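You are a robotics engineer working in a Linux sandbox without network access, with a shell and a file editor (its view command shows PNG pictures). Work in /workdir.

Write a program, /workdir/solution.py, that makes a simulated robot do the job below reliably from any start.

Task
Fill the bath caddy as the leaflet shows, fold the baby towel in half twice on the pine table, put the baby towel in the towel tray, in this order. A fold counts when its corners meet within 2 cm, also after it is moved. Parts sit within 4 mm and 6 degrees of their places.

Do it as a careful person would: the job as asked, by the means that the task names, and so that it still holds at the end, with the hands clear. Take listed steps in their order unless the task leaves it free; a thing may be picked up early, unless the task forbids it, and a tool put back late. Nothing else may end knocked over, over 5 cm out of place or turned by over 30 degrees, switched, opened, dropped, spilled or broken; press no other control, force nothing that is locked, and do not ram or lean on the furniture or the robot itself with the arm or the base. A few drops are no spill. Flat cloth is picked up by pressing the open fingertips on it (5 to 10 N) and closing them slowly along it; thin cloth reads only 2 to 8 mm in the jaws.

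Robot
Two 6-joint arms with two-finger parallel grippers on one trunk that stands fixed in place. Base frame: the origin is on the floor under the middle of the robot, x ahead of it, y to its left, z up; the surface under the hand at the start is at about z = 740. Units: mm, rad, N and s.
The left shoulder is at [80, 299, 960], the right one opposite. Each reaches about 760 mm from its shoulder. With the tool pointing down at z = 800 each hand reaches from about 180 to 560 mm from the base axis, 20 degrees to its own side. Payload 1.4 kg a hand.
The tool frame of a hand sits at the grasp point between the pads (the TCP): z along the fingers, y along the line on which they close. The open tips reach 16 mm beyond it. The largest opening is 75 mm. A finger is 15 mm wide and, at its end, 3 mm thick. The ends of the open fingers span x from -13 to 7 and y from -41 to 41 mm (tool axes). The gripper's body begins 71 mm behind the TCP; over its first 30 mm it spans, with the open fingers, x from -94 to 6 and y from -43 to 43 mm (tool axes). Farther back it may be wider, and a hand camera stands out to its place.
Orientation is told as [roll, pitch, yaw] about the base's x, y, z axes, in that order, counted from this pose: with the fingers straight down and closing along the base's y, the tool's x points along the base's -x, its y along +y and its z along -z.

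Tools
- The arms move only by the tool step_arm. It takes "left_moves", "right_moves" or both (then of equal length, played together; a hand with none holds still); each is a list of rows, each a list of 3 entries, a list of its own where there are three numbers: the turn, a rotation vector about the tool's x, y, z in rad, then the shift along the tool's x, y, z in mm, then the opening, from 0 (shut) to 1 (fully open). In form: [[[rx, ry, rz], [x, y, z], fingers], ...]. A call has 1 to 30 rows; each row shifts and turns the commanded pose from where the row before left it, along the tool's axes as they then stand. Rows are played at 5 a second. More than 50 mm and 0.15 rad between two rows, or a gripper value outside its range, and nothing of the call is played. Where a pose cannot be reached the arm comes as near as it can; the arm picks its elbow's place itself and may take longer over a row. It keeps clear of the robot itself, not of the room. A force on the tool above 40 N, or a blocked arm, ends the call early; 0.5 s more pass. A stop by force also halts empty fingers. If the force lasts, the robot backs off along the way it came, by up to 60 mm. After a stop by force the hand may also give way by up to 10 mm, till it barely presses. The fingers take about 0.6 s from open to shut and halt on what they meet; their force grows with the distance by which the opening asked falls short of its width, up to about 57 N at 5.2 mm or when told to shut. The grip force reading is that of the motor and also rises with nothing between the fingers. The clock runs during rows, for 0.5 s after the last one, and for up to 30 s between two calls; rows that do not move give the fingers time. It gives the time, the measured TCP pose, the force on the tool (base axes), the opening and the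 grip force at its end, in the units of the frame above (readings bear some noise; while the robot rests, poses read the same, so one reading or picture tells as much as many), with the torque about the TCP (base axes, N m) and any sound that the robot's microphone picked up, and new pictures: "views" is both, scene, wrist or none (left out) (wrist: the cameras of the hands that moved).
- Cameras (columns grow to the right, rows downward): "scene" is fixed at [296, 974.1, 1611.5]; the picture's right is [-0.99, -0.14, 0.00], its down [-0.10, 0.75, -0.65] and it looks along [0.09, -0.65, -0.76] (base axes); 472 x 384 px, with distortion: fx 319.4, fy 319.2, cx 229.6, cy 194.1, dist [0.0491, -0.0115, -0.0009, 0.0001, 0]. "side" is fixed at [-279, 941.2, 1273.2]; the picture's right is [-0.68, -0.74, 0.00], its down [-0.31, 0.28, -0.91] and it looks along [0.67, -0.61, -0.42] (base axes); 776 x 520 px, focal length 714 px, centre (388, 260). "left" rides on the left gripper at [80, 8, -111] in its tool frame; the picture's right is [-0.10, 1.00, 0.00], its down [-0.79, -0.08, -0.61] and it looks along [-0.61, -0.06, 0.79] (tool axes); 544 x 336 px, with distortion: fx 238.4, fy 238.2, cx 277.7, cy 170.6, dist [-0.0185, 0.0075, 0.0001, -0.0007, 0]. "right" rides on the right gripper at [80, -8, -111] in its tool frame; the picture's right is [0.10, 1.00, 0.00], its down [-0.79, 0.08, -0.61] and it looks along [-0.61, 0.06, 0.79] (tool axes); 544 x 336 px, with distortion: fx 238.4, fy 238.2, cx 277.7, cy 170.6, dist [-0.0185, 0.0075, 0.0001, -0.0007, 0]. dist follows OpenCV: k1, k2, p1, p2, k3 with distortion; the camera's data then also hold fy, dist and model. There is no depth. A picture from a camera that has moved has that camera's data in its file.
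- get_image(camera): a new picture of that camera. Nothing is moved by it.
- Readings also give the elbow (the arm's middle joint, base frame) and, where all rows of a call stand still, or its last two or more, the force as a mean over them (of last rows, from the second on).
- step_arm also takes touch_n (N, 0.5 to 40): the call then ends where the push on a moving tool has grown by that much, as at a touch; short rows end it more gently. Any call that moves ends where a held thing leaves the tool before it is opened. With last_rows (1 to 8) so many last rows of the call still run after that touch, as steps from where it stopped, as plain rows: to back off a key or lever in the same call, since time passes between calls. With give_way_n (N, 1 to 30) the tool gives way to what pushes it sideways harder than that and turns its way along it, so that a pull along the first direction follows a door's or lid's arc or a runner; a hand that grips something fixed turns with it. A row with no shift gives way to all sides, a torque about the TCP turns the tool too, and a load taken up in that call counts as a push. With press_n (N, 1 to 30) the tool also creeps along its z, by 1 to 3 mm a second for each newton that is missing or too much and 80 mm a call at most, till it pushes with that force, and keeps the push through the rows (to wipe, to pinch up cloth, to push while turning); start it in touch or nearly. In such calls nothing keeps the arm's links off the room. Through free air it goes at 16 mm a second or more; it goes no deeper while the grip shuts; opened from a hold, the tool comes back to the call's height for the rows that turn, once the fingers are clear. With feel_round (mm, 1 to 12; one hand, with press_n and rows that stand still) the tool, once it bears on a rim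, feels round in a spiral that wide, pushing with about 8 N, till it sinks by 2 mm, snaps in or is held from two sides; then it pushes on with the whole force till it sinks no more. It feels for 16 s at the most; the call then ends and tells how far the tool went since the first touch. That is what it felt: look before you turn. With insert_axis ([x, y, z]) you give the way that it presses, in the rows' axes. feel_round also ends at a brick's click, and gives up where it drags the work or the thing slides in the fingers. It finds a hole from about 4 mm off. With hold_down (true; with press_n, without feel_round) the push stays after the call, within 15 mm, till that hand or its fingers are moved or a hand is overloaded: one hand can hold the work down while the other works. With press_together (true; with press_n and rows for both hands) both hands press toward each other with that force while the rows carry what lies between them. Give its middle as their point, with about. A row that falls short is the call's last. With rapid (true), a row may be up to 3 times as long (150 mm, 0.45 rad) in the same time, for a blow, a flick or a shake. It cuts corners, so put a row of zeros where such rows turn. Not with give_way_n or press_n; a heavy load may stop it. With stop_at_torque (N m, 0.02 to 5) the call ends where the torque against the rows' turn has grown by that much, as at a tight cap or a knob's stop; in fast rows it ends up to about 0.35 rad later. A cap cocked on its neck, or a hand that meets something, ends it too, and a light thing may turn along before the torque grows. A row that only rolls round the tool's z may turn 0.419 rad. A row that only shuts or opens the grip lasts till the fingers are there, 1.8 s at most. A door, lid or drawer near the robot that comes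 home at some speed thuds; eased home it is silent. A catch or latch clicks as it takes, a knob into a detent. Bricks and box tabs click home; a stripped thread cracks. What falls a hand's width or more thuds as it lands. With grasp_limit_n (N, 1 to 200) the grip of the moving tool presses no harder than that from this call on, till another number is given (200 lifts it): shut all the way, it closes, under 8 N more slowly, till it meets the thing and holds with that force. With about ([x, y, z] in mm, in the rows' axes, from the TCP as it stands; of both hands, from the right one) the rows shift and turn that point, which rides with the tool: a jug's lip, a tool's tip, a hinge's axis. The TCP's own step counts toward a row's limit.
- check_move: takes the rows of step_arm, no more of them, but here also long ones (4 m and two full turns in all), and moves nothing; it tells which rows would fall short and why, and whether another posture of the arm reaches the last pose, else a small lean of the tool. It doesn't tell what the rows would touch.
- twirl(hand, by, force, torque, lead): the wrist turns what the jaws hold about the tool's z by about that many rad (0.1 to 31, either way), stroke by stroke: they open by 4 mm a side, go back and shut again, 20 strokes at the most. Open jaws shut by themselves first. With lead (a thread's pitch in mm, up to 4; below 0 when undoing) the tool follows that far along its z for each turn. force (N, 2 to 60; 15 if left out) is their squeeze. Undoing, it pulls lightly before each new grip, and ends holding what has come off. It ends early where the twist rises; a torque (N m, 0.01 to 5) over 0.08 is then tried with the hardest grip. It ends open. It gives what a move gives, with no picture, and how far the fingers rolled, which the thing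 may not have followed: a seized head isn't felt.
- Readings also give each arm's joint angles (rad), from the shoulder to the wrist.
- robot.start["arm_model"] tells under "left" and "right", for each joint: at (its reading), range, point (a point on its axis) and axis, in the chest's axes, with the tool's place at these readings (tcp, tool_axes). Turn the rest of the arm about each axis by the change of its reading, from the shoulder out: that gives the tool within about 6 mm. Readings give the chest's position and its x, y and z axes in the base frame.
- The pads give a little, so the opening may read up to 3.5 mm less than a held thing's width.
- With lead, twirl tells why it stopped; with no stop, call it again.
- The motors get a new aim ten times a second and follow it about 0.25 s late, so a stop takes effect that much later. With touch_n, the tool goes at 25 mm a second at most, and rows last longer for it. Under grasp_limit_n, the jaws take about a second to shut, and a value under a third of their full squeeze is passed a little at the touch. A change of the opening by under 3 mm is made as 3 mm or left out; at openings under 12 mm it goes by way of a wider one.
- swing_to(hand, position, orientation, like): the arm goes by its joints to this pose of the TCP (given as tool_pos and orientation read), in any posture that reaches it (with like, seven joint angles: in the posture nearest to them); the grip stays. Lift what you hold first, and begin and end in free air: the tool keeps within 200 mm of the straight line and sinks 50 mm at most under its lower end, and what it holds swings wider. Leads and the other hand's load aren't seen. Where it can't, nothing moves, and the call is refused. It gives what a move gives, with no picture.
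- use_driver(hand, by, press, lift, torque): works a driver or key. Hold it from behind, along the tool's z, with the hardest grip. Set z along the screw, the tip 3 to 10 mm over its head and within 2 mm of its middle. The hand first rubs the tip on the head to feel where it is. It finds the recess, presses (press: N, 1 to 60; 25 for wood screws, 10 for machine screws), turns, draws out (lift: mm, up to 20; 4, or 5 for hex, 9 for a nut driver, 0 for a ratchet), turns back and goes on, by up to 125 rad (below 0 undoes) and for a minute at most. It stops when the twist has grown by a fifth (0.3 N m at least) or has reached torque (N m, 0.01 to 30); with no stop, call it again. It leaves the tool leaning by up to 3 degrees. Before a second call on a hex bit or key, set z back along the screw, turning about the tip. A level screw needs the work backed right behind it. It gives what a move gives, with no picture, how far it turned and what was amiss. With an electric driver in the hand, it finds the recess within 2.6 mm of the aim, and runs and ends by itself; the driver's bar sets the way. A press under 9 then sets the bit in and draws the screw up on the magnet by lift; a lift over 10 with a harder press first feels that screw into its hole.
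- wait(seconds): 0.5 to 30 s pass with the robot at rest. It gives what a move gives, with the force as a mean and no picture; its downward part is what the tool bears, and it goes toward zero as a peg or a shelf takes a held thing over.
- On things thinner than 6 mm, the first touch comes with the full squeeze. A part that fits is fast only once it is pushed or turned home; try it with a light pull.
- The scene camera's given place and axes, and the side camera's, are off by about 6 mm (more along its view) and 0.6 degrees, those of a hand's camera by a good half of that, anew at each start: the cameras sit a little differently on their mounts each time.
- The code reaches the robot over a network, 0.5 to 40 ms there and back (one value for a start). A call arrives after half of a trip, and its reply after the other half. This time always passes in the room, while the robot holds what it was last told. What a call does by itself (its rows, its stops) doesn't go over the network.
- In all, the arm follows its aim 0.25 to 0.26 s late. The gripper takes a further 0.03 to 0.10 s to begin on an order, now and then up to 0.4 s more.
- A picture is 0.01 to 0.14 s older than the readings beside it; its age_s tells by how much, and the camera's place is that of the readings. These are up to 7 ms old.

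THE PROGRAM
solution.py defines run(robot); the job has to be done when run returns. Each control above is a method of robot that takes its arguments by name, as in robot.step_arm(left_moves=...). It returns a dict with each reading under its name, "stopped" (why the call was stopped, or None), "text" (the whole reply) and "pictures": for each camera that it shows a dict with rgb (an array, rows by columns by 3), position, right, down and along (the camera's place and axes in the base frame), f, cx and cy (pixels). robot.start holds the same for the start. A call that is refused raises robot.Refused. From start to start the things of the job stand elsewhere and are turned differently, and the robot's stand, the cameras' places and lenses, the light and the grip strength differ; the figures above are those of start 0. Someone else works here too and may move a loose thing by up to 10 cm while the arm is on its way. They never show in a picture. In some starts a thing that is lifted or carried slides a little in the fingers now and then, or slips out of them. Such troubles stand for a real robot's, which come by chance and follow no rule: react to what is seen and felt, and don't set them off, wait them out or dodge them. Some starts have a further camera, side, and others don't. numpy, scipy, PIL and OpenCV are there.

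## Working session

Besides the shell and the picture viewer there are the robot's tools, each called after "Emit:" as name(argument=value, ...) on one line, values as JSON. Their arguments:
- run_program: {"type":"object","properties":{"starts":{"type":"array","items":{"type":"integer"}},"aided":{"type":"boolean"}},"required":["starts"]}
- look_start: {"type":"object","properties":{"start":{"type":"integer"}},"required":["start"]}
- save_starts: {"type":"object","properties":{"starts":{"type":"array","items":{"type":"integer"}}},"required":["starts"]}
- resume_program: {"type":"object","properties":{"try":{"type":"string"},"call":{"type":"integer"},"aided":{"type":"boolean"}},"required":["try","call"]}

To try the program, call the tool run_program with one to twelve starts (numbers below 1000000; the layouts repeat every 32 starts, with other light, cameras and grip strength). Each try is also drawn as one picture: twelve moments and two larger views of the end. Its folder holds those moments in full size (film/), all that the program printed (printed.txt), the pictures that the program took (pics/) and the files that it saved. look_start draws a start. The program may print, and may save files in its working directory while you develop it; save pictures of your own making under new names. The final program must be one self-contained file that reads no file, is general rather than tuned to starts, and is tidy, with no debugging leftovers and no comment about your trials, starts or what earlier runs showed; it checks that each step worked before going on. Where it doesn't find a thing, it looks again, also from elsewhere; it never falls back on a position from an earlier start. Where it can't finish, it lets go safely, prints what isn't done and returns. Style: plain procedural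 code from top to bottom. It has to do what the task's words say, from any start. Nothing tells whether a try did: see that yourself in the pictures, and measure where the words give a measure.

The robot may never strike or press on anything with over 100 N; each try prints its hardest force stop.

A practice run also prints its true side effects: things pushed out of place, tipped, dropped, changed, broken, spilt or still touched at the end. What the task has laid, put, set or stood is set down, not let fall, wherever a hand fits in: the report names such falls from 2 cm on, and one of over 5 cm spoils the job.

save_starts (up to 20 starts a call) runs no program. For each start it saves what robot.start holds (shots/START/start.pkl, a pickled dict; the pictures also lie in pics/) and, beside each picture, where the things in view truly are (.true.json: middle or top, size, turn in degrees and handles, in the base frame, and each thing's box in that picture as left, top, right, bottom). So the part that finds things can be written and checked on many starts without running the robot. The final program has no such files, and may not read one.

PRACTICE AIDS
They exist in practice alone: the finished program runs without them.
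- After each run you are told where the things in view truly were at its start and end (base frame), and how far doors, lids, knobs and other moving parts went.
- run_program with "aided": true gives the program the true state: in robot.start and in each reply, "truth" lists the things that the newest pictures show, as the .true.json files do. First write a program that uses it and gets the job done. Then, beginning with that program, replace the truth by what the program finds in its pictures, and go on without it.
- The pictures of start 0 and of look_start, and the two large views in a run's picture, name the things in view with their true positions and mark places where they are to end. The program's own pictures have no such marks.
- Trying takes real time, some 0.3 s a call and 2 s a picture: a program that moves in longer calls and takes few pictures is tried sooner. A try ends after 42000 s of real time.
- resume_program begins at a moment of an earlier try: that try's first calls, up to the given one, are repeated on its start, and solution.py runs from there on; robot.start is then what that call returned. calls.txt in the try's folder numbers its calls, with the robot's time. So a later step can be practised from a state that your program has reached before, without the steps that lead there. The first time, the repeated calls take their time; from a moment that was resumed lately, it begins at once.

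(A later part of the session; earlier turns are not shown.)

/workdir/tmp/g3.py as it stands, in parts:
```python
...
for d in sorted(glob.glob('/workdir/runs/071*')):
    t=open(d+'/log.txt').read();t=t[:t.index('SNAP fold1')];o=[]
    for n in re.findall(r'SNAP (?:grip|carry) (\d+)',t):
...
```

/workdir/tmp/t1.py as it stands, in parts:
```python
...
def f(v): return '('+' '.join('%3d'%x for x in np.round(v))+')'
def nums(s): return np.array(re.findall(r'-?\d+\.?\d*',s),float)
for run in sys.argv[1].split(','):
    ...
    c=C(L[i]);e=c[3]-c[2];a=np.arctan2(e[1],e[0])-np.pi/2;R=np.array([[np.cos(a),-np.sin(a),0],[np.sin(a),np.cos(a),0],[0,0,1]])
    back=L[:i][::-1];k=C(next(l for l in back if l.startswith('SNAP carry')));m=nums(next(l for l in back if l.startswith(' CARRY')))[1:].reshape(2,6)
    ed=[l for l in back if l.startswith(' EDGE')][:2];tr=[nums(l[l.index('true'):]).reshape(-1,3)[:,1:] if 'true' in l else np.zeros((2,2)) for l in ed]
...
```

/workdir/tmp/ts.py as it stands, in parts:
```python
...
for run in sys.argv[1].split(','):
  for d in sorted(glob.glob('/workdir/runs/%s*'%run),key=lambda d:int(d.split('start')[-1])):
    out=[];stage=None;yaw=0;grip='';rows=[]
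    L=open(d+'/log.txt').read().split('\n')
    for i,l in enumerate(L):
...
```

Emit:
run_program(starts=[1,3,5,7,8,14,18,19,20,25,28,31], aided=true)

```text
start 1: the program ran to its end; ended at 281 s after 197 calls; force stops 0; side effects: none; picture: runs/076_start1/film.png
truly, at the start (base frame, mm): bath caddy middle [515.0, 324.0, 760.0], turned -81.0 degrees; bath foam bottle middle [493.0, 675.0, 802.0], turned 38.0 degrees; shampoo bottle middle [398.0, 644.0, 799.0], turned 143.0 degrees; body milk bottle middle [370.0, 428.0, 794.0], turned -31.0 degrees; massage oil bottle middle [635.0, 515.0, 789.0], turned -174.0 degrees; caddy divider middle [264.0, 499.0, 769.0], turned -57.0 degrees; caddy divider middle [292.0, 456.0, 769.0], turned -57.0 degrees; baby soap middle [316.0, 587.0, 752.0], turned 131.0 degrees; cream jar middle [560.0, 583.0, 763.0], turned -170.0 degrees; little duck middle [320.0, 318.0, 764.0], turned 78.0 degrees; baby hairbrush middle [310.0, 212.0, 805.0], turned -81.0 degrees; bath thermometer middle [371.0, 225.0, 797.0], turned -81.0 degrees; baby towel middle [442.0, 63.0, 745.0], its own corners [[269.0, 186.0, 743.0], [280.0, -73.0, 743.0], [615.0, -36.0, 743.0], [604.0, 191.0, 743.0]], 96% lying open; pine table top [595.0, 200.0, 740.0], turned -90.0 degrees; towel tray top [474.0, -237.0, 744.0], turned -87.0 degrees; slotted block middle [278.0, 478.0, 750.0], turned -57.0 degrees
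truly, at the end (base frame, mm): bath caddy middle [430.0, 249.0, 760.0], turned -86.0 degrees; bath foam bottle middle [493.0, 675.0, 802.0], turned 38.0 degrees; shampoo bottle middle [398.0, 644.0, 799.0], turned 143.0 degrees; body milk bottle middle [356.0, 426.0, 794.0], turned -46.0 degrees; massage oil bottle middle [635.0, 515.0, 789.0], turned -174.0 degrees; caddy divider middle [264.0, 499.0, 769.0], turned -57.0 degrees; caddy divider middle [292.0, 456.0, 769.0], turned -57.0 degrees; baby soap middle [316.0, 587.0, 752.0], turned 131.0 degrees; cream jar middle [560.0, 583.0, 763.0], turned -170.0 degrees; little duck middle [320.0, 318.0, 764.0], turned 78.0 degrees; baby hairbrush middle [258.0, 226.0, 805.0], turned -86.0 degrees; bath thermometer middle [316.0, 234.0, 797.0], turned -86.0 degrees; baby towel middle [466.0, -231.0, 758.0], its own corners [[514.0, -147.0, 754.0], [513.0, -146.0, 760.0], [522.0, -165.0, 766.0], [518.0, -148.0, 747.0]], 26% lying open; pine table top [595.0, 200.0, 740.0], turned -90.0 degrees; towel tray top [474.0, -237.0, 744.0], turned -87.0 degrees; towel tray middle [474.0, -237.0, 754.0], turned -87.0 degrees

start 3: the program ran to its end; ended at 291 s after 200 calls; force stops 0; side effects: none; picture: runs/076_start3/film.png
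truly, at the start (base frame, mm): bath caddy middle [525.0, 221.0, 760.0], turned -88.0 degrees; bath foam bottle middle [228.0, 512.0, 802.0], turned 176.0 degrees; shampoo bottle middle [561.0, 429.0, 799.0], turned -72.0 degrees; body milk bottle middle [395.0, 593.0, 794.0], turned 116.0 degrees; massage oil bottle middle [314.0, 379.0, 789.0], turned 35.0 degrees; caddy divider middle [341.0, 504.0, 769.0], turned -97.0 degrees; caddy divider middle [335.0, 453.0, 769.0], turned -97.0 degrees; baby soap middle [361.0, 318.0, 752.0], turned -180.0 degrees; cream jar middle [604.0, 506.0, 763.0], turned 50.0 degrees; little duck middle [446.0, 480.0, 764.0], turned 122.0 degrees; baby hairbrush middle [338.0, 252.0, 805.0], turned -92.0 degrees; bath thermometer middle [400.0, 252.0, 797.0], turned -92.0 degrees; baby towel middle [435.0, -43.0, 745.0], its own corners [[257.0, 74.0, 743.0], [277.0, -184.0, 743.0], [610.0, -137.0, 743.0], [596.0, 87.0, 746.0]], 96% lying open; pine table top [595.0, 100.0, 740.0], turned -90.0 degrees; towel tray top [447.0, -371.0, 744.0], turned -53.0 degrees; slotted block middle [338.0, 479.0, 750.0], turned -97.0 degrees
truly, at the end (base frame, mm): bath caddy middle [525.0, 221.0, 760.0], turned -88.0 degrees; bath foam bottle middle [228.0, 512.0, 802.0], turned 176.0 degrees; shampoo bottle middle [561.0, 429.0, 799.0], turned -72.0 degrees; body milk bottle middle [395.0, 593.0, 794.0], turned 116.0 degrees; massage oil bottle middle [314.0, 379.0, 789.0], turned 35.0 degrees; caddy divider middle [341.0, 504.0, 769.0], turned -97.0 degrees; caddy divider middle [335.0, 453.0, 769.0], turned -97.0 degrees; baby soap middle [361.0, 318.0, 752.0], turned -180.0 degrees; cream jar middle [604.0, 506.0, 763.0], turned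 50.0 degrees; little duck middle [446.0, 480.0, 764.0], turned 122.0 degrees; baby hairbrush middle [338.0, 252.0, 805.0], turned -92.0 degrees; bath thermometer middle [400.0, 252.0, 797.0], turned -92.0 degrees; baby towel middle [433.0, -365.0, 756.0], its own corners [[439.0, -268.0, 753.0], [442.0, -264.0, 760.0], [451.0, -271.0, 764.0], [445.0, -265.0, 747.0]], 27% lying open; pine table top [595.0, 100.0, 740.0], turned -90.0 degrees; towel tray top [447.0, -371.0, 744.0], turned -53.0 degrees; towel tray middle [447.0, -371.0, 754.0], turned -53.0 degrees

start 5: the program ran to its end; ended at 183 s after 116 calls; force stops 0; side effects: none; picture: runs/076_start5/film.png
truly, at the start (base frame, mm): bath caddy middle [469.0, 328.0, 760.0], turned -89.0 degrees; bath foam bottle middle [634.0, 426.0, 802.0], turned -35.0 degrees; shampoo bottle middle [381.0, 678.0, 799.0], turned -38.0 degrees; body milk bottle middle [454.0, 510.0, 794.0], turned 0.0 degrees; massage oil bottle middle [525.0, 513.0, 789.0], turned 46.0 degrees; caddy divider middle [292.0, 632.0, 769.0], turned -107.0 degrees; caddy divider middle [277.0, 582.0, 769.0], turned -107.0 degrees; baby soap middle [284.0, 479.0, 752.0], turned -9.0 degrees; cream jar middle [466.0, 585.0, 763.0], turned -153.0 degrees; little duck middle [333.0, 367.0, 764.0], turned 167.0 degrees; baby hairbrush middle [235.0, 258.0, 805.0], turned -96.0 degrees; bath thermometer middle [297.0, 254.0, 797.0], turned -96.0 degrees; baby towel middle [458.0, 71.0, 745.0], its own corners [[289.0, 198.0, 743.0], [292.0, -60.0, 743.0], [628.0, -32.0, 743.0], [623.0, 194.0, 743.0]], 95% lying open; pine table top [595.0, 200.0, 740.0], turned -90.0 degrees; towel tray top [469.0, -257.0, 744.0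], turned -80.0 degrees; brush block middle [266.0, 258.0, 756.0], turned -96.0 degrees
truly, at the end (base frame, mm): bath caddy middle [418.0, 265.0, 760.0], turned -91.0 degrees; bath foam bottle middle [634.0, 426.0, 802.0], turned -35.0 degrees; shampoo bottle middle [381.0, 678.0, 799.0], turned -38.0 degrees; body milk bottle middle [454.0, 510.0, 794.0], turned 0.0 degrees; massage oil bottle middle [525.0, 513.0, 789.0], turned 46.0 degrees; caddy divider middle [292.0, 632.0, 769.0], turned -107.0 degrees; caddy divider middle [277.0, 582.0, 769.0], turned -107.0 degrees; baby soap middle [284.0, 479.0, 752.0], turned -9.0 degrees; cream jar middle [466.0, 585.0, 763.0], turned -153.0 degrees; little duck middle [301.0, 370.0, 764.0], turned 90.0 degrees; baby hairbrush middle [215.0, 264.0, 805.0], turned -104.0 degrees; bath thermometer middle [273.0, 251.0, 797.0], turned -103.0 degrees; baby towel middle [376.0, 27.0, 750.0], its own corners [[409.0, 160.0, 798.0], [452.0, -85.0, 750.0], [450.0, -107.0, 743.0], [478.0, 127.0, 743.0]], 47% lying open; pine table top [595.0, 200.0, 740.0], turned -90.0 degrees; towel tray top [469.0, -257.0, 744.0], turned -80.0 degrees; brush block middle [246.0, 259.0, 756.0], turned -104.0 degrees

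start 7: the program ran to its end; ended at 286 s after 198 calls; force stops 0; side effects: none; picture: runs/076_start7/film.png
truly, at the start (base frame, mm): bath caddy middle [459.0, 408.0, 760.0], turned -90.0 degrees; bath foam bottle middle [514.0, 700.0, 802.0], turned -79.0 degrees; shampoo bottle middle [585.0, 541.0, 799.0], turned -164.0 degrees; body milk bottle middle [582.0, 612.0, 794.0], turned 33.0 degrees; massage oil bottle middle [290.0, 719.0, 789.0], turned -95.0 degrees; caddy divider middle [387.0, 637.0, 769.0], turned -109.0 degrees; caddy divider middle [370.0, 588.0, 769.0], turned -109.0 degrees; baby soap middle [393.0, 764.0, 752.0], turned -64.0 degrees; cream jar middle [303.0, 440.0, 763.0], turned 54.0 degrees; little duck middle [489.0, 610.0, 764.0], turned -173.0 degrees; baby hairbrush middle [277.0, 333.0, 805.0], turned -70.0 degrees; bath thermometer middle [334.0, 358.0, 797.0], turned -70.0 degrees; baby towel middle [455.0, 97.0, 745.0], its own corners [[292.0, 234.0, 743.0], [281.0, -25.0, 743.0], [618.0, -18.0, 743.0], [630.0, 208.0, 743.0]], 95% lying open; pine table top [595.0, 250.0, 740.0], turned -90.0 degrees; towel tray top [418.0, -204.0, 744.0], turned -110.0 degrees; towel tray middle [418.0, -204.0, 754.0], turned -110.0 degrees
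truly, at the end (base frame, mm): bath caddy middle [459.0, 408.0, 760.0], turned -90.0 degrees; bath foam bottle middle [514.0, 700.0, 802.0], turned -79.0 degrees; shampoo bottle middle [585.0, 541.0, 799.0], turned -164.0 degrees; body milk bottle middle [582.0, 612.0, 794.0], turned 33.0 degrees; massage oil bottle middle [290.0, 719.0, 789.0], turned -95.0 degrees; caddy divider middle [387.0, 637.0, 769.0], turned -109.0 degrees; caddy divider middle [370.0, 588.0, 769.0], turned -109.0 degrees; baby soap middle [393.0, 764.0, 752.0], turned -64.0 degrees; cream jar middle [303.0, 440.0, 763.0], turned 54.0 degrees; little duck middle [489.0, 610.0, 764.0], turned -173.0 degrees; baby hairbrush middle [277.0, 333.0, 805.0], turned -70.0 degrees; bath thermometer middle [334.0, 358.0, 797.0], turned -70.0 degrees; baby towel middle [422.0, -191.0, 755.0], its own corners [[510.0, -145.0, 753.0], [509.0, -144.0, 759.0], [507.0, -155.0, 770.0], [511.0, -146.0, 747.0]], 27% lying open; pine table top [595.0, 250.0, 740.0], turned -90.0 degrees; towel tray top [418.0, -204.0, 744.0], turned -110.0 degrees; brush block middle [305.0, 347.0, 756.0], turned -70.0 degrees

start 8: the program ran to its end; ended at 307 s after 205 calls; force stops 0; side effects: none; picture: runs/076_start8/film.png
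truly, at the start (base frame, mm): bath caddy middle [609.0, 425.0, 760.0], turned -110.0 degrees; bath foam bottle middle [429.0, 813.0, 802.0], turned -140.0 degrees; shampoo bottle middle [636.0, 680.0, 799.0], turned -35.0 degrees; body milk bottle middle [454.0, 548.0, 794.0], turned 171.0 degrees; massage oil bottle middle [529.0, 692.0, 789.0], turned -123.0 degrees; caddy divider middle [377.0, 646.0, 769.0], turned -93.0 degrees; caddy divider middle [374.0, 594.0, 769.0], turned -93.0 degrees; baby soap middle [436.0, 396.0, 752.0], turned -131.0 degrees; cream jar middle [512.0, 810.0, 763.0], turned 98.0 degrees; little duck middle [370.0, 494.0, 764.0], turned 167.0 degrees; baby hairbrush middle [387.0, 281.0, 805.0], turned -73.0 degrees; bath thermometer middle [446.0, 302.0, 797.0], turned -73.0 degrees; baby towel middle [490.0, 90.0, 745.0], its own corners [[313.0, 207.0, 743.0], [332.0, -51.0, 743.0], [665.0, -5.0, 743.0], [651.0, 220.0, 743.0]], 96% lying open; pine table top [695.0, 250.0, 740.0], turned -90.0 degrees; towel tray top [477.0, -176.0, 744.0], turned -101.0 degrees; slotted block middle [376.0, 620.0, 750.0], turned -93.0 degrees
truly, at the end (base frame, mm): bath caddy middle [609.0, 425.0, 760.0], turned -110.0 degrees; bath foam bottle middle [429.0, 813.0, 802.0], turned -140.0 degrees; shampoo bottle middle [636.0, 680.0, 799.0], turned -35.0 degrees; body milk bottle middle [454.0, 548.0, 794.0], turned 171.0 degrees; massage oil bottle middle [529.0, 692.0, 789.0], turned -123.0 degrees; caddy divider middle [377.0, 646.0, 769.0], turned -93.0 degrees; caddy divider middle [374.0, 594.0, 769.0], turned -93.0 degrees; baby soap middle [436.0, 396.0, 752.0], turned -131.0 degrees; cream jar middle [512.0, 810.0, 763.0],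 turned 98.0 degrees; little duck middle [370.0, 494.0, 764.0], turned 167.0 degrees; baby hairbrush middle [387.0, 281.0, 805.0], turned -73.0 degrees; bath thermometer middle [446.0, 302.0, 797.0], turned -73.0 degrees; baby towel middle [481.0, -183.0, 757.0], its own corners [[556.0, -131.0, 752.0], [568.0, -122.0, 758.0], [572.0, -140.0, 762.0], [566.0, -136.0, 747.0]], 28% lying open; pine table top [695.0, 250.0, 740.0], turned -90.0 degrees; towel tray top [477.0, -176.0, 744.0], turned -101.0 degrees; towel tray middle [477.0, -176.0, 754.0], turned -101.0 degrees

start 14: the program ran to its end; ended at 365 s after 231 calls; force stops 5, the hardest at 48 N; side effects: none; picture: runs/076_start14/film.png
truly, at the start (base frame, mm): bath caddy middle [459.0, 358.0, 760.0], turned -90.0 degrees; bath foam bottle middle [450.0, 593.0, 802.0], turned -7.0 degrees; shampoo bottle middle [599.0, 280.0, 799.0], turned -53.0 degrees; body milk bottle middle [704.0, 597.0, 794.0], turned -14.0 degrees; massage oil bottle middle [530.0, 577.0, 789.0], turned 54.0 degrees; caddy divider middle [353.0, 660.0, 769.0], turned -70.0 degrees; caddy divider middle [371.0, 611.0, 769.0], turned -70.0 degrees; baby soap middle [262.0, 690.0, 752.0], turned -71.0 degrees; cream jar middle [367.0, 543.0, 763.0], turned -175.0 degrees; little duck middle [263.0, 345.0, 764.0], turned -36.0 degrees; baby hairbrush middle [252.0, 247.0, 805.0], turned -108.0 degrees; bath thermometer middle [312.0, 230.0, 797.0], turned -108.0 degrees; baby towel middle [408.0, 41.0, 745.0], its own corners [[239.0, 170.0, 743.0], [240.0, -89.0, 743.0], [576.0, -66.0, 743.0], [578.0, 160.0, 743.0]], 96% lying open; pine table top [595.0, 200.0, 740.0], turned -90.0 degrees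; towel tray top [365.0, -214.0, 744.0], turned -97.0 degrees; slotted block middle [362.0, 636.0, 750.0], turned -70.0 degrees
truly, at the end (base frame, mm): bath caddy middle [459.0, 358.0, 760.0], turned -90.0 degrees; bath foam bottle middle [450.0, 593.0, 802.0], turned -7.0 degrees; shampoo bottle middle [599.0, 280.0, 799.0], turned -53.0 degrees; body milk bottle middle [704.0, 597.0, 794.0], turned -14.0 degrees; massage oil bottle middle [530.0, 577.0, 789.0], turned 54.0 degrees; caddy divider middle [353.0, 660.0, 769.0], turned -70.0 degrees; caddy divider middle [371.0, 611.0, 769.0], turned -70.0 degrees; baby soap middle [262.0, 690.0, 752.0], turned -71.0 degrees; cream jar middle [367.0, 543.0, 763.0], turned -175.0 degrees; little duck middle [263.0, 345.0, 764.0], turned -36.0 degrees; baby hairbrush middle [252.0, 247.0, 805.0], turned -108.0 degrees; bath thermometer middle [312.0, 230.0, 797.0], turned -108.0 degrees; baby towel middle [410.0, 40.0, 744.0], its own corners [[243.0, 168.0, 743.0], [244.0, -90.0, 743.0], [576.0, -67.0, 743.0], [578.0, 160.0, 743.0]], 96% lying open; pine table top [595.0, 200.0, 740.0], turned -90.0 degrees; towel tray top [365.0, -214.0, 744.0], turned -97.0 degrees; brush block middle [282.0, 240.0, 756.0], turned -108.0 degrees

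start 18: the program ran to its end; ended at 332 s after 229 calls; force stops 1, the hardest at 60 N; side effects: none; picture: runs/076_start18/film.png
truly, at the start (base frame, mm): bath caddy middle [492.0, 425.0, 760.0], turned -98.0 degrees; bath foam bottle middle [597.0, 729.0, 802.0], turned 87.0 degrees; shampoo bottle middle [433.0, 609.0, 799.0], turned -11.0 degrees; body milk bottle middle [359.0, 558.0, 794.0], turned -136.0 degrees; massage oil bottle middle [365.0, 407.0, 789.0], turned 169.0 degrees; caddy divider middle [317.0, 724.0, 769.0], turned -87.0 degrees; caddy divider middle [319.0, 672.0, 769.0], turned -87.0 degrees; baby soap middle [217.0, 711.0, 752.0], turned 177.0 degrees; cream jar middle [215.0, 570.0, 763.0], turned 36.0 degrees; little duck middle [253.0, 446.0, 764.0], turned -166.0 degrees; baby hairbrush middle [203.0, 316.0, 805.0], turned -70.0 degrees; bath thermometer middle [260.0, 340.0, 797.0], turned -70.0 degrees; baby towel middle [384.0, 155.0, 745.0], its own corners [[211.0, 279.0, 743.0], [220.0, 19.0, 743.0], [555.0, 53.0, 743.0], [550.0, 279.0, 743.0]], 95% lying open; pine table top [545.0, 300.0, 740.0], turned -90.0 degrees; towel tray top [381.0, -110.0, 744.0], turned -76.0 degrees; towel tray middle [381.0, -110.0, 754.0], turned -76.0 degrees
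truly, at the end (base frame, mm): bath caddy middle [492.0, 425.0, 760.0], turned -98.0 degrees; bath foam bottle middle [597.0, 729.0, 802.0], turned 87.0 degrees; shampoo bottle middle [433.0, 609.0, 799.0], turned -11.0 degrees; body milk bottle middle [359.0, 558.0, 794.0], turned -136.0 degrees; massage oil bottle middle [365.0, 407.0, 789.0], turned 169.0 degrees; caddy divider middle [317.0, 724.0, 769.0], turned -87.0 degrees; caddy divider middle [319.0, 672.0, 769.0], turned -87.0 degrees; baby soap middle [217.0, 711.0, 752.0], turned 177.0 degrees; cream jar middle [215.0, 570.0, 763.0], turned 36.0 degrees; little duck middle [253.0, 446.0, 764.0], turned -166.0 degrees; baby hairbrush middle [203.0, 316.0, 805.0], turned -70.0 degrees; bath thermometer middle [260.0, 340.0, 797.0], turned -70.0 degrees; baby towel middle [374.0, -100.0, 757.0], its own corners [[421.0, -17.0, 754.0], [426.0, -9.0, 749.0], [416.0, -27.0, 776.0], [428.0, -20.0, 747.0]], 28% lying open; pine table top [545.0, 300.0, 740.0], turned -90.0 degrees; towel tray top [381.0, -109.0, 744.0], turned -76.0 degrees; brush block middle [231.0, 329.0, 756.0], turned -70.0 degrees
While working the jaws: stopped in row 1 (left hand): the force on the tool passed its limit at 60 N (the readings are from after the stop); the commanded pose is now the measured one

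start 19: the program ran to its end; ended at 305 s after 208 calls; force stops 0; side effects: none; picture: runs/076_start19/film.png
truly, at the start (base frame, mm): bath caddy middle [559.0, 358.0, 760.0], turned -90.0 degrees; bath foam bottle middle [680.0, 443.0, 802.0], turned -100.0 degrees; shampoo bottle middle [680.0, 542.0, 799.0], turned 16.0 degrees; body milk bottle middle [313.0, 601.0, 794.0], turned -131.0 degrees; massage oil bottle middle [398.0, 331.0, 789.0], turned -97.0 degrees; caddy divider middle [434.0, 567.0, 769.0], turned -96.0 degrees; caddy divider middle [429.0, 516.0, 769.0], turned -96.0 degrees; baby soap middle [534.0, 633.0, 752.0], turned 151.0 degrees; cream jar middle [347.0, 451.0, 763.0], turned -85.0 degrees; little duck middle [551.0, 539.0, 764.0], turned 176.0 degrees; baby hairbrush middle [345.0, 252.0, 805.0], turned -110.0 degrees; bath thermometer middle [405.0, 233.0, 797.0], turned -110.0 degrees; baby towel middle [575.0, 58.0, 745.0], its own corners [[410.0, 192.0, 743.0], [403.0, -67.0, 743.0], [740.0, -54.0, 743.0], [748.0, 172.0, 743.0]], 95% lying open; pine table top [695.0, 200.0, 740.0], turned -90.0 degrees; towel tray top [543.0, -216.0, 744.0], turned -103.0 degrees; brush block middle [376.0, 244.0, 756.0], turned -110.0 degrees
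truly, at the end (base frame, mm): bath caddy middle [559.0, 358.0, 760.0], turned -90.0 degrees; bath foam bottle middle [680.0, 443.0, 802.0], turned -100.0 degrees; shampoo bottle middle [680.0, 542.0, 799.0], turned 16.0 degrees; body milk bottle middle [313.0, 601.0, 794.0], turned -131.0 degrees; massage oil bottle middle [398.0, 331.0, 789.0], turned -97.0 degrees; caddy divider middle [434.0, 567.0, 769.0], turned -96.0 degrees; caddy divider middle [429.0, 516.0, 769.0], turned -96.0 degrees; baby soap middle [534.0, 633.0, 752.0], turned 151.0 degrees; cream jar middle [347.0, 451.0, 763.0], turned -85.0 degrees; little duck middle [551.0, 539.0, 764.0], turned 176.0 degrees; baby hairbrush middle [345.0, 252.0, 805.0], turned -110.0 degrees; bath thermometer middle [405.0, 233.0, 797.0], turned -110.0 degrees; baby towel middle [544.0, -220.0, 757.0], its own corners [[616.0, -166.0, 753.0], [629.0, -159.0, 757.0], [637.0, -175.0, 762.0], [626.0, -173.0, 747.0]], 28% lying open; pine table top [695.0, 200.0, 740.0], turned -90.0 degrees; towel tray top [543.0, -216.0, 744.0], turned -103.0 degrees; towel tray middle [543.0, -216.0, 754.0], turned -103.0 degrees

start 20: the program ran to its end; ended at 290 s after 203 calls; force stops 0; side effects: none; picture: runs/076_start20/film.png
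truly, at the start (base frame, mm): bath caddy middle [529.0, 210.0, 760.0], turned -75.0 degrees; bath foam bottle middle [444.0, 414.0, 802.0], turned 134.0 degrees; shampoo bottle middle [536.0, 462.0, 799.0], turned -142.0 degrees; body milk bottle middle [675.0, 499.0, 794.0], turned -14.0 degrees; massage oil bottle middle [287.0, 279.0, 789.0], turned 171.0 degrees; caddy divider middle [338.0, 492.0, 769.0], turned -91.0 degrees; caddy divider middle [336.0, 440.0, 769.0], turned -91.0 degrees; baby soap middle [563.0, 586.0, 752.0], turned 81.0 degrees; cream jar middle [352.0, 350.0, 763.0], turned 124.0 degrees; little duck middle [377.0, 270.0, 764.0], turned -147.0 degrees; baby hairbrush middle [293.0, 188.0, 805.0], turned -93.0 degrees; bath thermometer middle [355.0, 188.0, 797.0], turned -93.0 degrees; baby towel middle [475.0, -85.0, 745.0], its own corners [[309.0, 48.0, 743.0], [305.0, -212.0, 743.0], [641.0, -196.0, 743.0], [647.0, 30.0, 743.0]], 96% lying open; pine table top [645.0, 50.0, 740.0], turned -90.0 degrees; towel tray top [532.0, -398.0, 744.0], turned -62.0 degrees; slotted block middle [337.0, 466.0, 750.0], turned -91.0 degrees
truly, at the end (base frame, mm): bath caddy middle [529.0, 210.0, 760.0], turned -75.0 degrees; bath foam bottle middle [444.0, 414.0, 802.0], turned 134.0 degrees; shampoo bottle middle [536.0, 462.0, 799.0], turned -142.0 degrees; body milk bottle middle [675.0, 499.0, 794.0], turned -14.0 degrees; massage oil bottle middle [287.0, 279.0, 789.0], turned 171.0 degrees; caddy divider middle [338.0, 492.0, 769.0], turned -91.0 degrees; caddy divider middle [336.0, 440.0, 769.0], turned -91.0 degrees; baby soap middle [563.0, 586.0, 752.0], turned 81.0 degrees; cream jar middle [352.0, 350.0, 763.0], turned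 124.0 degrees; little duck middle [377.0, 270.0, 764.0], turned -147.0 degrees; baby hairbrush middle [293.0, 188.0, 805.0], turned -93.0 degrees; bath thermometer middle [355.0, 188.0, 797.0], turned -93.0 degrees; baby towel middle [520.0, -393.0, 757.0], its own corners [[536.0, -301.0, 754.0], [536.0, -296.0, 757.0], [549.0, -305.0, 772.0], [538.0, -297.0, 747.0]], 28% lying open; pine table top [645.0, 50.0, 740.0], turned -90.0 degrees; towel tray top [532.0, -398.0, 744.0], turned -62.0 degrees; towel tray middle [532.0, -398.0, 754.0], turned -62.0 degrees

start 25: the program ran to its end; ended at 336 s after 226 calls; force stops 0; side effects: none; picture: runs/076_start25/film.png
truly, at the start (base frame, mm): bath caddy middle [460.0, 357.0, 760.0], turned -90.0 degrees; bath foam bottle middle [581.0, 558.0, 802.0], turned -120.0 degrees; shampoo bottle middle [576.0, 716.0, 799.0], turned 52.0 degrees; body milk bottle middle [488.0, 585.0, 794.0], turned -94.0 degrees; massage oil bottle middle [309.0, 473.0, 789.0], turned -41.0 degrees; caddy divider middle [315.0, 609.0, 769.0], turned -94.0 degrees; caddy divider middle [312.0, 557.0, 769.0], turned -94.0 degrees; baby soap middle [601.0, 391.0, 752.0], turned 79.0 degrees; cream jar middle [418.0, 559.0, 763.0], turned 146.0 degrees; little duck middle [319.0, 399.0, 764.0], turned 127.0 degrees; baby hairbrush middle [263.0, 208.0, 805.0], turned -88.0 degrees; bath thermometer middle [325.0, 213.0, 797.0], turned -88.0 degrees; baby towel middle [391.0, 52.0, 745.0], its own corners [[223.0, 182.0, 743.0], [222.0, -77.0, 743.0], [558.0, -57.0, 743.0], [562.0, 170.0, 743.0]], 96% lying open; pine table top [595.0, 200.0, 740.0], turned -90.0 degrees; towel tray top [354.0, -211.0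, 744.0], turned -96.0 degrees; brush block middle [294.0, 212.0, 756.0], turned -88.0 degrees
truly, at the end (base frame, mm): bath caddy middle [460.0, 357.0, 760.0], turned -90.0 degrees; bath foam bottle middle [581.0, 558.0, 802.0], turned -120.0 degrees; shampoo bottle middle [576.0, 716.0, 799.0], turned 52.0 degrees; body milk bottle middle [488.0, 585.0, 794.0], turned -94.0 degrees; massage oil bottle middle [309.0, 473.0, 789.0], turned -41.0 degrees; caddy divider middle [315.0, 609.0, 769.0], turned -94.0 degrees; caddy divider middle [312.0, 557.0, 769.0], turned -94.0 degrees; baby soap middle [601.0, 391.0, 752.0], turned 79.0 degrees; cream jar middle [418.0, 559.0, 763.0], turned 146.0 degrees; little duck middle [319.0, 399.0, 764.0], turned 127.0 degrees; baby hairbrush middle [263.0, 208.0, 805.0], turned -88.0 degrees; bath thermometer middle [325.0, 213.0, 797.0], turned -88.0 degrees; baby towel middle [355.0, -196.0, 756.0], its own corners [[427.0, -132.0, 752.0], [437.0, -132.0, 757.0], [434.0, -139.0, 767.0], [429.0, -139.0, 747.0]], 28% lying open; pine table top [595.0, 200.0, 740.0], turned -90.0 degrees; towel tray top [354.0, -211.0, 744.0], turned -96.0 degrees; towel tray middle [354.0, -211.0, 754.0], turned -96.0 degrees

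start 28: the program ran to its end; ended at 287 s after 202 calls; force stops 1, the hardest at 49 N; side effects: none; picture: runs/076_start28/film.png
truly, at the start (base frame, mm): bath caddy middle [468.0, 341.0, 760.0], turned -98.0 degrees; bath foam bottle middle [236.0, 372.0, 802.0], turned 175.0 degrees; shampoo bottle middle [548.0, 657.0, 799.0], turned -170.0 degrees; body milk bottle middle [384.0, 655.0, 794.0], turned 90.0 degrees; massage oil bottle middle [594.0, 375.0, 789.0], turned 36.0 degrees; caddy divider middle [283.0, 513.0, 769.0], turned -59.0 degrees; caddy divider middle [310.0, 468.0, 769.0], turned -59.0 degrees; baby soap middle [409.0, 570.0, 752.0], turned 123.0 degrees; cream jar middle [588.0, 537.0, 763.0], turned -4.0 degrees; little duck middle [300.0, 386.0, 764.0], turned 72.0 degrees; baby hairbrush middle [273.0, 200.0, 805.0], turned -78.0 degrees; bath thermometer middle [333.0, 216.0, 797.0], turned -78.0 degrees; baby towel middle [475.0, -8.0, 745.0], its own corners [[303.0, 117.0, 743.0], [310.0, -142.0, 743.0], [645.0, -112.0, 743.0], [642.0, 115.0, 743.0]], 97% lying open; pine table top [595.0, 150.0, 740.0], turned -90.0 degrees; towel tray top [457.0, -313.0, 744.0], turned -94.0 degrees; brush block middle [303.0, 210.0, 756.0], turned -78.0 degrees
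truly, at the end (base frame, mm): bath caddy middle [468.0, 341.0, 760.0], turned -98.0 degrees; bath foam bottle middle [236.0, 372.0, 802.0], turned 175.0 degrees; shampoo bottle middle [548.0, 657.0, 799.0], turned -170.0 degrees; body milk bottle middle [384.0, 655.0, 794.0], turned 90.0 degrees; massage oil bottle middle [594.0, 375.0, 789.0], turned 36.0 degrees; caddy divider middle [283.0, 513.0, 769.0], turned -59.0 degrees; caddy divider middle [310.0, 468.0, 769.0], turned -59.0 degrees; baby soap middle [409.0, 570.0, 752.0], turned 123.0 degrees; cream jar middle [588.0, 537.0, 763.0], turned -4.0 degrees; little duck middle [300.0, 386.0, 764.0], turned 72.0 degrees; baby hairbrush middle [273.0, 200.0, 805.0], turned -78.0 degrees; bath thermometer middle [333.0, 216.0, 797.0], turned -78.0 degrees; baby towel middle [455.0, -298.0, 756.0], its own corners [[523.0, -234.0, 755.0], [528.0, -230.0, 754.0], [520.0, -240.0, 774.0], [527.0, -231.0, 747.0]], 27% lying open; pine table top [595.0, 150.0, 740.0], turned -90.0 degrees; towel tray top [457.0, -313.0, 744.0], turned -94.0 degrees; towel tray middle [457.0, -313.0, 754.0], turned -94.0 degrees
While working the jaws: stopped in row 1 (right hand): the force on the tool passed its limit at 49 N (the readings are from after the stop); the commanded pose is now the measured one

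start 31: the program ran to its end; ended at 290 s after 197 calls; force stops 0; side effects: none; picture: runs/076_start31/film.png
truly, at the start (base frame, mm): bath caddy middle [509.0, 408.0, 760.0], turned -90.0 degrees; bath foam bottle middle [723.0, 521.0, 802.0], turned 11.0 degrees; shampoo bottle middle [512.0, 754.0, 799.0], turned -78.0 degrees; body milk bottle middle [631.0, 451.0, 794.0], turned 102.0 degrees; massage oil bottle middle [339.0, 673.0, 789.0], turned -131.0 degrees; caddy divider middle [443.0, 653.0, 769.0], turned -120.0 degrees; caddy divider middle [417.0, 607.0, 769.0], turned -120.0 degrees; baby soap middle [578.0, 628.0, 752.0], turned 126.0 degrees; cream jar middle [303.0, 498.0, 763.0], turned -23.0 degrees; little duck middle [382.0, 453.0, 764.0], turned -96.0 degrees; baby hairbrush middle [327.0, 341.0, 805.0], turned -98.0 degrees; bath thermometer middle [389.0, 334.0, 797.0], turned -98.0 degrees; baby towel middle [475.0, 118.0, 745.0], its own corners [[301.0, 240.0, 743.0], [313.0, -19.0, 743.0], [647.0, 18.0, 743.0], [640.0, 244.0, 743.0]], 95% lying open; pine table top [645.0, 250.0, 740.0], turned -90.0 degrees; towel tray top [560.0, -205.0, 744.0], turned -59.0 degrees; slotted block middle [430.0, 630.0, 750.0], turned -120.0 degrees
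truly, at the end (base frame, mm): bath caddy middle [509.0, 408.0, 760.0], turned -90.0 degrees; bath foam bottle middle [723.0, 521.0, 802.0], turned 11.0 degrees; shampoo bottle middle [512.0, 754.0, 799.0], turned -78.0 degrees; body milk bottle middle [631.0, 451.0, 794.0], turned 102.0 degrees; massage oil bottle middle [339.0, 673.0, 789.0], turned -131.0 degrees; caddy divider middle [443.0, 653.0, 769.0], turned -120.0 degrees; caddy divider middle [417.0, 607.0, 769.0], turned -120.0 degrees; baby soap middle [578.0, 628.0, 752.0], turned 126.0 degrees; cream jar middle [303.0, 498.0, 763.0], turned -23.0 degrees; little duck middle [382.0, 453.0, 764.0], turned -96.0 degrees; baby hairbrush middle [327.0, 341.0, 805.0], turned -98.0 degrees; bath thermometer middle [389.0, 334.0, 797.0], turned -98.0 degrees; baby towel middle [554.0, -196.0, 756.0], its own corners [[559.0, -104.0, 754.0], [570.0, -96.0, 759.0], [572.0, -105.0, 769.0], [570.0, -99.0, 747.0]], 27% lying open; pine table top [645.0, 250.0, 740.0], turned -90.0 degrees; towel tray top [560.0, -205.0, 744.0], turned -59.0 degrees; towel tray middle [560.0, -205.0, 754.0], turned -59.0 degrees
```

```bash
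cd /workdir && python3 tmp/ts.py 076 | cut -c1-175
```

```text
076_start1
    VARIANT (238.0, 14.0, 17)
  F1 @73 85 [2.6, 2.3] [-0.15, 0.2] l s0.10  c0.0 L(-15  -1) R(  3  21) z[46.  9.]
  fold2 @116 L2( -5   8) L3( -5   6) L4(-10  -7) z[ 9. 15. 22.] max 17 125 [5.6] [0.0] r s0.25 d150 c0.2 g L(-14   0) R(  8  20)
  tray  @152 L2( -4   1) L3( -5   3) L4(  5 -20) z[13. 20. 24.] max 25 165 [9.2] [0.0] r s0.30 d c0.0 box [-104 -74] [69 69] [0. 0.]  [-71.7  65.8]
  jog   @152 L2( -4   1) L3( -5   2) L4(  3 -17) z[14. 20. 26.] max 21  box [-106 -69] [74 86] [0. 0.]  [-52.2  84.8]
076_start3
    VARIANT (238.0, 14.0, 17)
  F1 @74 87 [2.3, 2.6] [-0.15, 0.2] l s0.10  c0.0 L( -6  10) R(  7  15) z[9. 9.]
  fold2 @119 L2( -7  10) L3( -2  14) L4( -6   3) z[ 9. 15. 20.] max 14 128 [4.0] [0.0] r s0.25 d60 c0.0 g L( -5   9) R( 14  14)
  tray  @155 L2( -8   1) L3( -7   6) L4(  3  -7) z[13. 19. 24.] max 16 168 [8.6] [-0.05] r s0.30 d c0.3 box [-87 -84] [79 50] [0. 0.]  [-87.   47.5]
  jog   @155 L2( -7   1) L3( -2   3) L4(  1  -8) z[13. 20. 24.] max 12  box [-103 -65] [81 88] [0. 0.]  [-44.3  83.7]
076_start5
    VARIANT (238.0, 9.0, 17)
  F1 @73 85 [2.7, 2.3] [-0.05, 0.3] l s0.10  c0.3 L(-72  25) R( -1  22) z[58. 10.]
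    MESS
076_start7
    VARIANT (238.0, 14.0, 17)
  F1 @74 86 [3.5, 1.8] [0.05, 0.35] l s0.10  c0.5 L(  0   9) R(  8  14) z[10. 10.]
  fold2 @117 L2(  0   8) L3( -3  10) L4(-11  -5) z[ 9. 15. 23.] max 17 126 [5.3] [-0.1] l s0.25 d0 c1.3 g L(  0   8) R( 20  12)
  tray  @153 L2(  0   4) L3(  0   7) L4( -6  -8) z[13. 19. 27.] max 16 166 [8.4] [0.0] r s0.30 d c0.0 box [-85 -71] [81 61] [0. 0.]  [-73.3  59.7]
  jog   @153 L2( -1   1) L3( -3   1) L4( -1 -10) z[13. 19. 30.] max 11  box [-98 -65] [89 87] [0. 0.]  [-49.7  85.3]
076_start8
    VARIANT (238.0, 9.0, 17)
  F1 @80 92 [2.4, 2.9] [-0.15, 0.2] l s0.10  c0.0 L( -9  13) R(  7  16) z[10.  9.]
  fold2 @124 L2( -9  12) L3( -2  20) L4( -8  12) z[ 8. 15. 20.] max 20 133 [5.5] [-0.15] r s0.25 d120 c3.3 g L(-10  12) R( 12  16)
  tray  @160 L2( -8   7) L3(  4  13) L4(  5  -4) z[12. 18. 22.] max 17 173 [9.9] [-0.05] r s0.30 d c0.1 box [-77 -81] [86 52] [0. 0.]  [-81.7  54.3]
  jog   @160 L2(-11   3) L3( -1  14) L4(  7  -3) z[12. 18. 22.] max 18  box [-77 -70] [89 70] [0. 0.]  [-69.2  65.8]
076_start14
    VARIANT (222.0, 14.0, 17)
    REGAIN 84 left stopped in row 6 (right hand): the force on the tool passed its limit at 48 N (the readings are
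    REGAIN 85 right stopped in row 6 (right hand): the force on the tool passed its limit at 48 N (the readings ar
    TROUBLE 86 stopped in row 6 (right hand): the force on the tool passed its limit at 48 N (the readings are fro
    REGAIN 119 left stopped in row 6 (right hand): the force on the tool passed its limit at 46 N (the readings ar
    REGAIN 120 right stopped in row 6 (right hand): the force on the tool passed its limit at 46 N (the readings a
    TROUBLE 121 stopped in row 6 (right hand): the force on the tool passed its limit at 46 N (the readings are fr
    REGAIN 154 left stopped in row 6 (right hand): the force on the tool passed its limit at 42 N (the readings ar
    REGAIN 155 right stopped in row 6 (right hand): the force on the tool passed its limit at 42 N (the readings a
    TROUBLE 156 stopped in row 6 (right hand): the force on the tool passed its limit at 42 N (the readings are fr
    REGAIN 189 left stopped in row 6 (right hand): the force on the tool passed its limit at 42 N (the readings ar
    REGAIN 190 right stopped in row 6 (right hand): the force on the tool passed its limit at 42 N (the readings a
    TROUBLE 191 stopped in row 6 (right hand): the force on the tool passed its limit at 42 N (the readings are fr
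    REGAIN 224 left stopped in row 6 (right hand): the force on the tool passed its limit at 45 N (the readings ar
    REGAIN 225 right stopped in row 6 (right hand): the force on the tool passed its limit at 45 N (the readings a
    TROUBLE 226 stopped in row 6 (right hand): the force on the tool passed its limit at 45 N (the readings are fr
076_start18
    VARIANT (222.0, 14.0, 17)
    REGAIN 113 left stopped in row 1 (left hand): the force on the tool passed its limit at 60 N (the readings are
    REGAIN 114 right stopped in row 1 (left hand): the force on the tool passed its limit at 60 N (the readings ar
  F1 @100 116 [2.3, 2.6] [-0.15, 0.2] l s0.10  c0.0 L( -7  14) R( 18  24) z[11. 20.]
    TUCK 8.508136886637924
  fold2 @148 L2( -8  11) L3( -2  25) L4(-25   1) z[ 8.  3. 34.] max 33 157 [5.9] [0.0] l s0.07 d0 c0.0 g L( -8  12) R( 20 -16)
  tray  @184 L2( -7   4) L3( -2  16) L4(-14  -6) z[12.  7. 36.] max 25 197 [8.6] [-0.05] r s0.30 d c0.1 box [-86 -74] [86 51] [0. 1.]  [-82.4  53.1]
  jog   @184 L2( -6   5) L3(  1  11) L4(-13  -4) z[14.  9. 36.] max 21  box [-93 -59] [79 86] [0. 1.]  [-50.6  84.9]
076_start19
    VARIANT (238.0, 14.0, 0)
    REGAIN 29 left None [  5.8  22.5 -24.   22.8 -13.8  17.8]
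  F1 @83 96 [2.3, 2.1] [-0.15, 0.15] l s0.10  c0.0 L(-10  14) R( 11  22) z[10.  8.]
  fold2 @127 L2(-11  13) L3(  1  19) L4( -7  14) z[ 8. 13. 20.] max 19 136 [4.2] [-0.1] r s0.25 d120 c1.3 g L(-11  13) R( 16  21)
  tray  @163 L2( -9   7) L3(  4  13) L4( 11  -3) z[13. 17. 22.] max 23 176 [8.6] [-0.2] r s0.30 d c1.3 box [-76 -79] [82 56] [0. 0.]  [-78.9  56.6]
  jog   @163 L2(-11   4) L3(  0  14) L4( 11   1) z[13. 17. 22.] max 23  box [-82 -74] [87 74] [0. 0.]  [-63.3  69.7]
076_start20
    VARIANT (238.0, 14.0, 0)
  F1 @77 90 [2.4, 2.5] [-0.15, 0.15] l s0.10  c0.0 L( -5   4) R(  3   9) z[11.  9.]
  fold2 @122 L2( -5   0) L3(  2  19) L4( -5  -3) z[ 9. 13. 24.] max 23 131 [4.3] [0.0] r s0.25 d60 c0.0 g L( -7   1) R(  2   4)
  tray  @158 L2( -3  -3) L3( -9  14) L4( 10 -10) z[13. 18. 25.] max 31 171 [8.1] [-0.25] r s0.30 d c3.1 box [-97 -85] [80 61] [0. 0.]  [-92.8  52.2]
  jog   @158 L2( -4  -3) L3( -1   2) L4(  6 -12) z[14. 17. 32.] max 16  box [-105 -65] [83 88] [0. 0.]  [-48.  86.]
076_start25
    VARIANT (238.0, 14.0, 0)
  F1 @101 113 [2.9, 2.2] [0.0, 0.4] l s0.10  c0.8 L( -2  14) R( 13  25) z[11. 10.]
  fold2 @145 L2( -2  11) L3(  7  18) L4( -8  12) z[ 8. 13. 22.] max 20 154 [3.8] [-0.05] r s0.25 d120 c1.2 g L( -2  12) R( 23  16)
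  tray  @181 L2( -1   7) L3(  8  15) L4(  4  -1) z[12. 17. 25.] max 17 194 [9.0] [0.0] r s0.30 d c0.0 box [-79 -76] [86 62] [0. 0.]  [-74.7  62.8]
  jog   @181 L2( -3   7) L3(  7   8) L4(  5   1) z[12. 17. 27.] max 11  box [-91 -55] [84 87] [0. 0.]  [-46.6  86.4]
076_start28
    VARIANT (222.0, 14.0, 17)
    REGAIN 86 left stopped in row 1 (right hand): the force on the tool passed its limit at 49 N (the readings are
    REGAIN 87 right stopped in row 1 (right hand): the force on the tool passed its limit at 49 N (the readings ar
  F1 @73 89 [2.6, 3.2] [0.1, 0.7] l s0.10  c32.0 L( -5   8) R( 13  15) z[10. 20.]
  fold2 @121 L2( -5   8) L3(  1  18) L4(-18   3) z[ 8.  6. 24.] max 24 130 [5.8] [0.0] r s0.25 d90 c0.0 g L( -6   8) R( 22  12)
  tray  @157 L2( -5   2) L3(  1  12) L4(-11  -6) z[12. 13. 27.] max 22 170 [8.4] [0.0] r s0.30 d c0.0 box [-90 -71] [79 65] [0. 0.]  [-73.5  61.5]
  jog   @157 L2( -4  -3) L3(  1   1) L4( -6  -9) z[15. 14. 34.] max 13  box [-102 -58] [83 87] [0. 0.]  [-45.7  86.8]
076_start31
    VARIANT (238.0, 9.0, 17)
  F1 @73 85 [3.3, 1.7] [0.0, 0.35] l s0.10  c0.5 L( -9  13) R( 12  20) z[10.  9.]
  fold2 @116 L2(-11  12) L3(  3   9) L4(-14   9) z[ 9. 13. 21.] max 17 125 [5.3] [-0.1] r s0.25 d150 c1.6 g L(-11  13) R( 18  19)
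  tray  @152 L2(-16   3) L3( -5  10) L4( -1  -6) z[14. 19. 26.] max 17 165 [8.2] [-0.3] r s0.30 d c2.8 box [-88 -87] [87 56] [0. 0.]  [-86.9  48.6]
  jog   @152 L2(-12   1) L3(  2   3) L4( -1  -6) z[14. 19. 29.] max 14  box [-100 -69] [90 88] [0. 0.]  [-46.6  84.4]
```

```bash
cd /workdir && cat > tmp/t2.py <<'E'
# t2.py RUNS: fold-2 covariates
import sys,re,glob,numpy as np
def f(v): return '('+' '.join('%3d'%x for x in np.round(v))+')'
def nums(s): return np.array(re.findall(r'-?\d+\.?\d*',s),float)
for run in sys.argv[1].split(','):
  for d in sorted(glob.glob('/workdir/runs/%s*'%run),key=lambda d:int(d.split('start')[-1])):
    L=open(d+'/log.txt').read().split('\n')
    ks=[i for i,l in enumerate(L) if l.startswith('SNAP fold2')]
    if not ks: continue
    i=ks[-1];C=lambda l:nums(l[l.index('[')+1:l.index(']')]).reshape(4,3)
    c1=C([l for l in L[:i] if l.startswith('SNAP fold1')][-1]);e=c1[3]-c1[2];a=np.arctan2(e[1],e[0])-np.pi/2;R=np.array([[np.cos(a),-np.sin(a),0],[np.sin(a),np.cos(a),0],[0,0,1]])
    c=C(L[i]);back=L[:i][::-1];k=C(next(l for l in back if l.startswith('SNAP carry')));m=nums(next(l for l in back if l.startswith(' CARRY')))[1:]
    ed=[l for l in back if l.startswith(' EDGE')][:2]
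    if 'true' not in ed[0]: continue
    tr=[nums(l[l.index('true'):]).reshape(-1,3) for l in ed]
    g=next(l for l in back if l.startswith(' GRIP'));gm=nums(g[g.index("[('"):]);T=lambda t,k:next((r[1:] for r in t if r[0]==k),np.array([99,99]))
    print(d[-11:].replace('_start',' ').strip('/'),g[g.index('] [')+2:g.index(' c')],'w%.1f'%m[0],'r1',f(T(tr[1],1)),'r2',f(T(tr[1],2)),'pr',f(gm[:3]),'l3',f(T(tr[0],3)),'miss',f(m[1:4]),'sc%3d'%m[5],'knot',f((k[1]-k[3])@R),f(((k[2]-k[3])@R)[:2]),'end',f(((c[0]-c[3])@R)[:2]),f(((c[1]-c[3])@R)[:2]),f(((c[2]-c[3])@R)[:2]),'mv',f(((c[3]-k[3])@R)[:2]))
E
python3 tmp/t2.py 071,076; sed -n 80,86p runs/076_start14/calls.txt | cut -c1-150; grep -h "EDGE\|lane" runs/076_start14/log.txt | head -3
```

```text
071 0 [-0.05] r s0.25 d120 w3.8 r1 ( 23 -87) r2 (  0 -82) pr ( -2   0   1) l3 (  8  93) miss ( -1  -2  -1) sc 10 knot (  5 -19  44) ( -6 -24) end (-16  12) (  4   1) (  0  -3) mv (  0   0)
071 12 [-0.05] l s0.17 d0 w4.2 r1 ( 17 -80) r2 ( -2 -66) pr (  0  -1   2) l3 (  4  81) miss (  0  -1   0) sc-15 knot ( -8  -9  48) (-21 -49) end ( -6   4) (  3   4) (-19  -8) mv (  0   0)
071 15 [-0.2] l s0.05 d0 w3.6 r1 ( 23 -79) r2 (  0 -64) pr (  0   2   3) l3 ( 12  84) miss ( -1   1  -3) sc-14 knot ( -6   1  25) (-21 -21) end (-10   9) ( -2   3) (-20   0) mv (  0   0)
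071 18 [-0.05] l s0.05 d0 w4.0 r1 ( 23 -88) r2 (  0 -70) pr (  0   1   4) l3 ( 13  86) miss ( -1   2  -1) sc-14 knot ( -2   6  31) (-19 -22) end ( -6  11) (  1  13) (-17   0) mv (  0   0)
071 20 [0.0] r s0.25 d30 w4.0 r1 ( 21 -86) r2 (  2 -70) pr ( -2   1   1) l3 (  9  89) miss (  1   0  -1) sc -5 knot (  0   0  37) (-18 -28) end ( -6   9) (  2  10) (-14   2) mv (  0   0)
071 26 [-0.05] r s0.25 d150 w3.7 r1 ( 28 -93) r2 (  3 -78) pr ( -1  -1   1) l3 (  6  96) miss ( -2  -4  -1) sc 10 knot (  0 -10  38) (-21 -35) end (-12  10) (  5  -1) (-15  -2) mv (  0   0)
071 31 [-0.1] l s0.25 d0 w4.0 r1 ( 18 -88) r2 ( -2 -83) pr ( -3   0   1) l3 ( 15  90) miss (  1   1   1) sc-14 knot (  4  -8  41) ( -5 -15) end ( -6  13) (  2   6) ( -2  -1) mv (  0   0)
076 1 [0.0] r s0.25 d150 w5.3 r1 ( 18 -84) r2 ( -2 -80) pr ( -2   0   0) l3 ( 15  84) miss ( -4  -6  -5) sc 14 knot ( -6  -2  33) (-12 -12) end ( -5   8) ( -5   6) (-10  -7) mv (  1   1)
076 3 [0.0] r s0.25 d60 w4.0 r1 ( 12 -85) r2 ( -3 -78) pr ( -2   1   0) l3 ( 12  89) miss (  2   0  -1) sc -9 knot (  2  -3  40) (-12 -16) end ( -7  10) ( -2  14) ( -6   3) mv (  1   0)
076 7 [-0.1] l s0.25 d0 w5.5 r1 ( 13 -80) r2 ( -1 -72) pr ( -3  -1   4) l3 (  8  81) miss (  0   0   1) sc-15 knot (  0   2  32) ( -9 -12) end (  0   8) ( -3  10) (-11  -5) mv (  0   0)
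076 8 [-0.15] r s0.25 d120 w5.3 r1 ( 14 -87) r2 ( -3 -80) pr ( -1   0   0) l3 ( 13  93) miss (  0  -4  -1) sc 21 knot ( -1   7  40) (-10   0) end ( -9  12) ( -2  20) ( -8  12) mv (  0   0)
076 18 [0.0] l s0.07 d0 w4.0 r1 ( 23 -84) r2 ( -1 -66) pr ( -2   2   3) l3 ( 12  87) miss (  3   2   2) sc-14 knot ( -7 -33  69) (-29 -35) end ( -8  11) ( -2  25) (-25   1) mv (  0   0)
076 19 [-0.1] r s0.25 d120 w3.6 r1 ( 20 -88) r2 ( -2 -77) pr ( -4  -1  -3) l3 ( 16  93) miss (  4  -4  -1) sc 10 knot (  0  10  33) (-10  -2) end (-11  13) (  1  19) ( -7  14) mv (  0   0)
076 20 [0.0] r s0.25 d60 w4.0 r1 (  8 -88) r2 ( -1 -85) pr ( -2   1   1) l3 ( -1  88) miss (  2   1   0) sc-10 knot (-15 -44  71) (-13 -47) end ( -5   0) (  2  19) ( -5  -3) mv (  0   0)
076 25 [-0.05] r s0.25 d120 w3.8 r1 ( 27 -87) r2 (  2 -74) pr ( -2   1   2) l3 (  7  84) miss ( -1  -4  -2) sc 14 knot (  8   3  39) (-16 -10) end ( -2  11) (  7  18) ( -8  12) mv (  0   0)
076 28 [0.0] r s0.25 d90 w5.5 r1 ( 14 -88) r2 ( -1 -74) pr ( -3   0   1) l3 (  5  91) miss (  1   0   0) sc-10 knot ( -6   3  51) (-17 -31) end ( -5   8) (  1  18) (-18   3) mv (  0  -1)
076 31 [-0.1] r s0.25 d150 w5.0 r1 ( 20 -92) r2 (  0 -80) pr ( -1  -1  -2) l3 ( 10  96) miss (  3   0   1) sc 11 knot (  4   2  31) (-13 -11) end (-11  12) (  3   9) (-14   9) mv (  0   0)
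80 127.4 s get_image
81 128.4 s wait
82 128.5 s get_image
83 130.8 s step_arm
84 132.3 s step_arm
85 133.1 s swing_to
86 133.8 s swing_to
 EDGE 73 [238.3  38.1] yaw 0.3 half 128.2 moved [2.3 0.1] true [(0, 1, 132), (1, 1, -127)]
 lane [270.6  44.3] [0. 6.]
 EDGE 82 [239.8  43.6] yaw -0.1 half 123.4 moved [1.6 5.4] true [(0, -1, 126), (1, 0, -133)]
```

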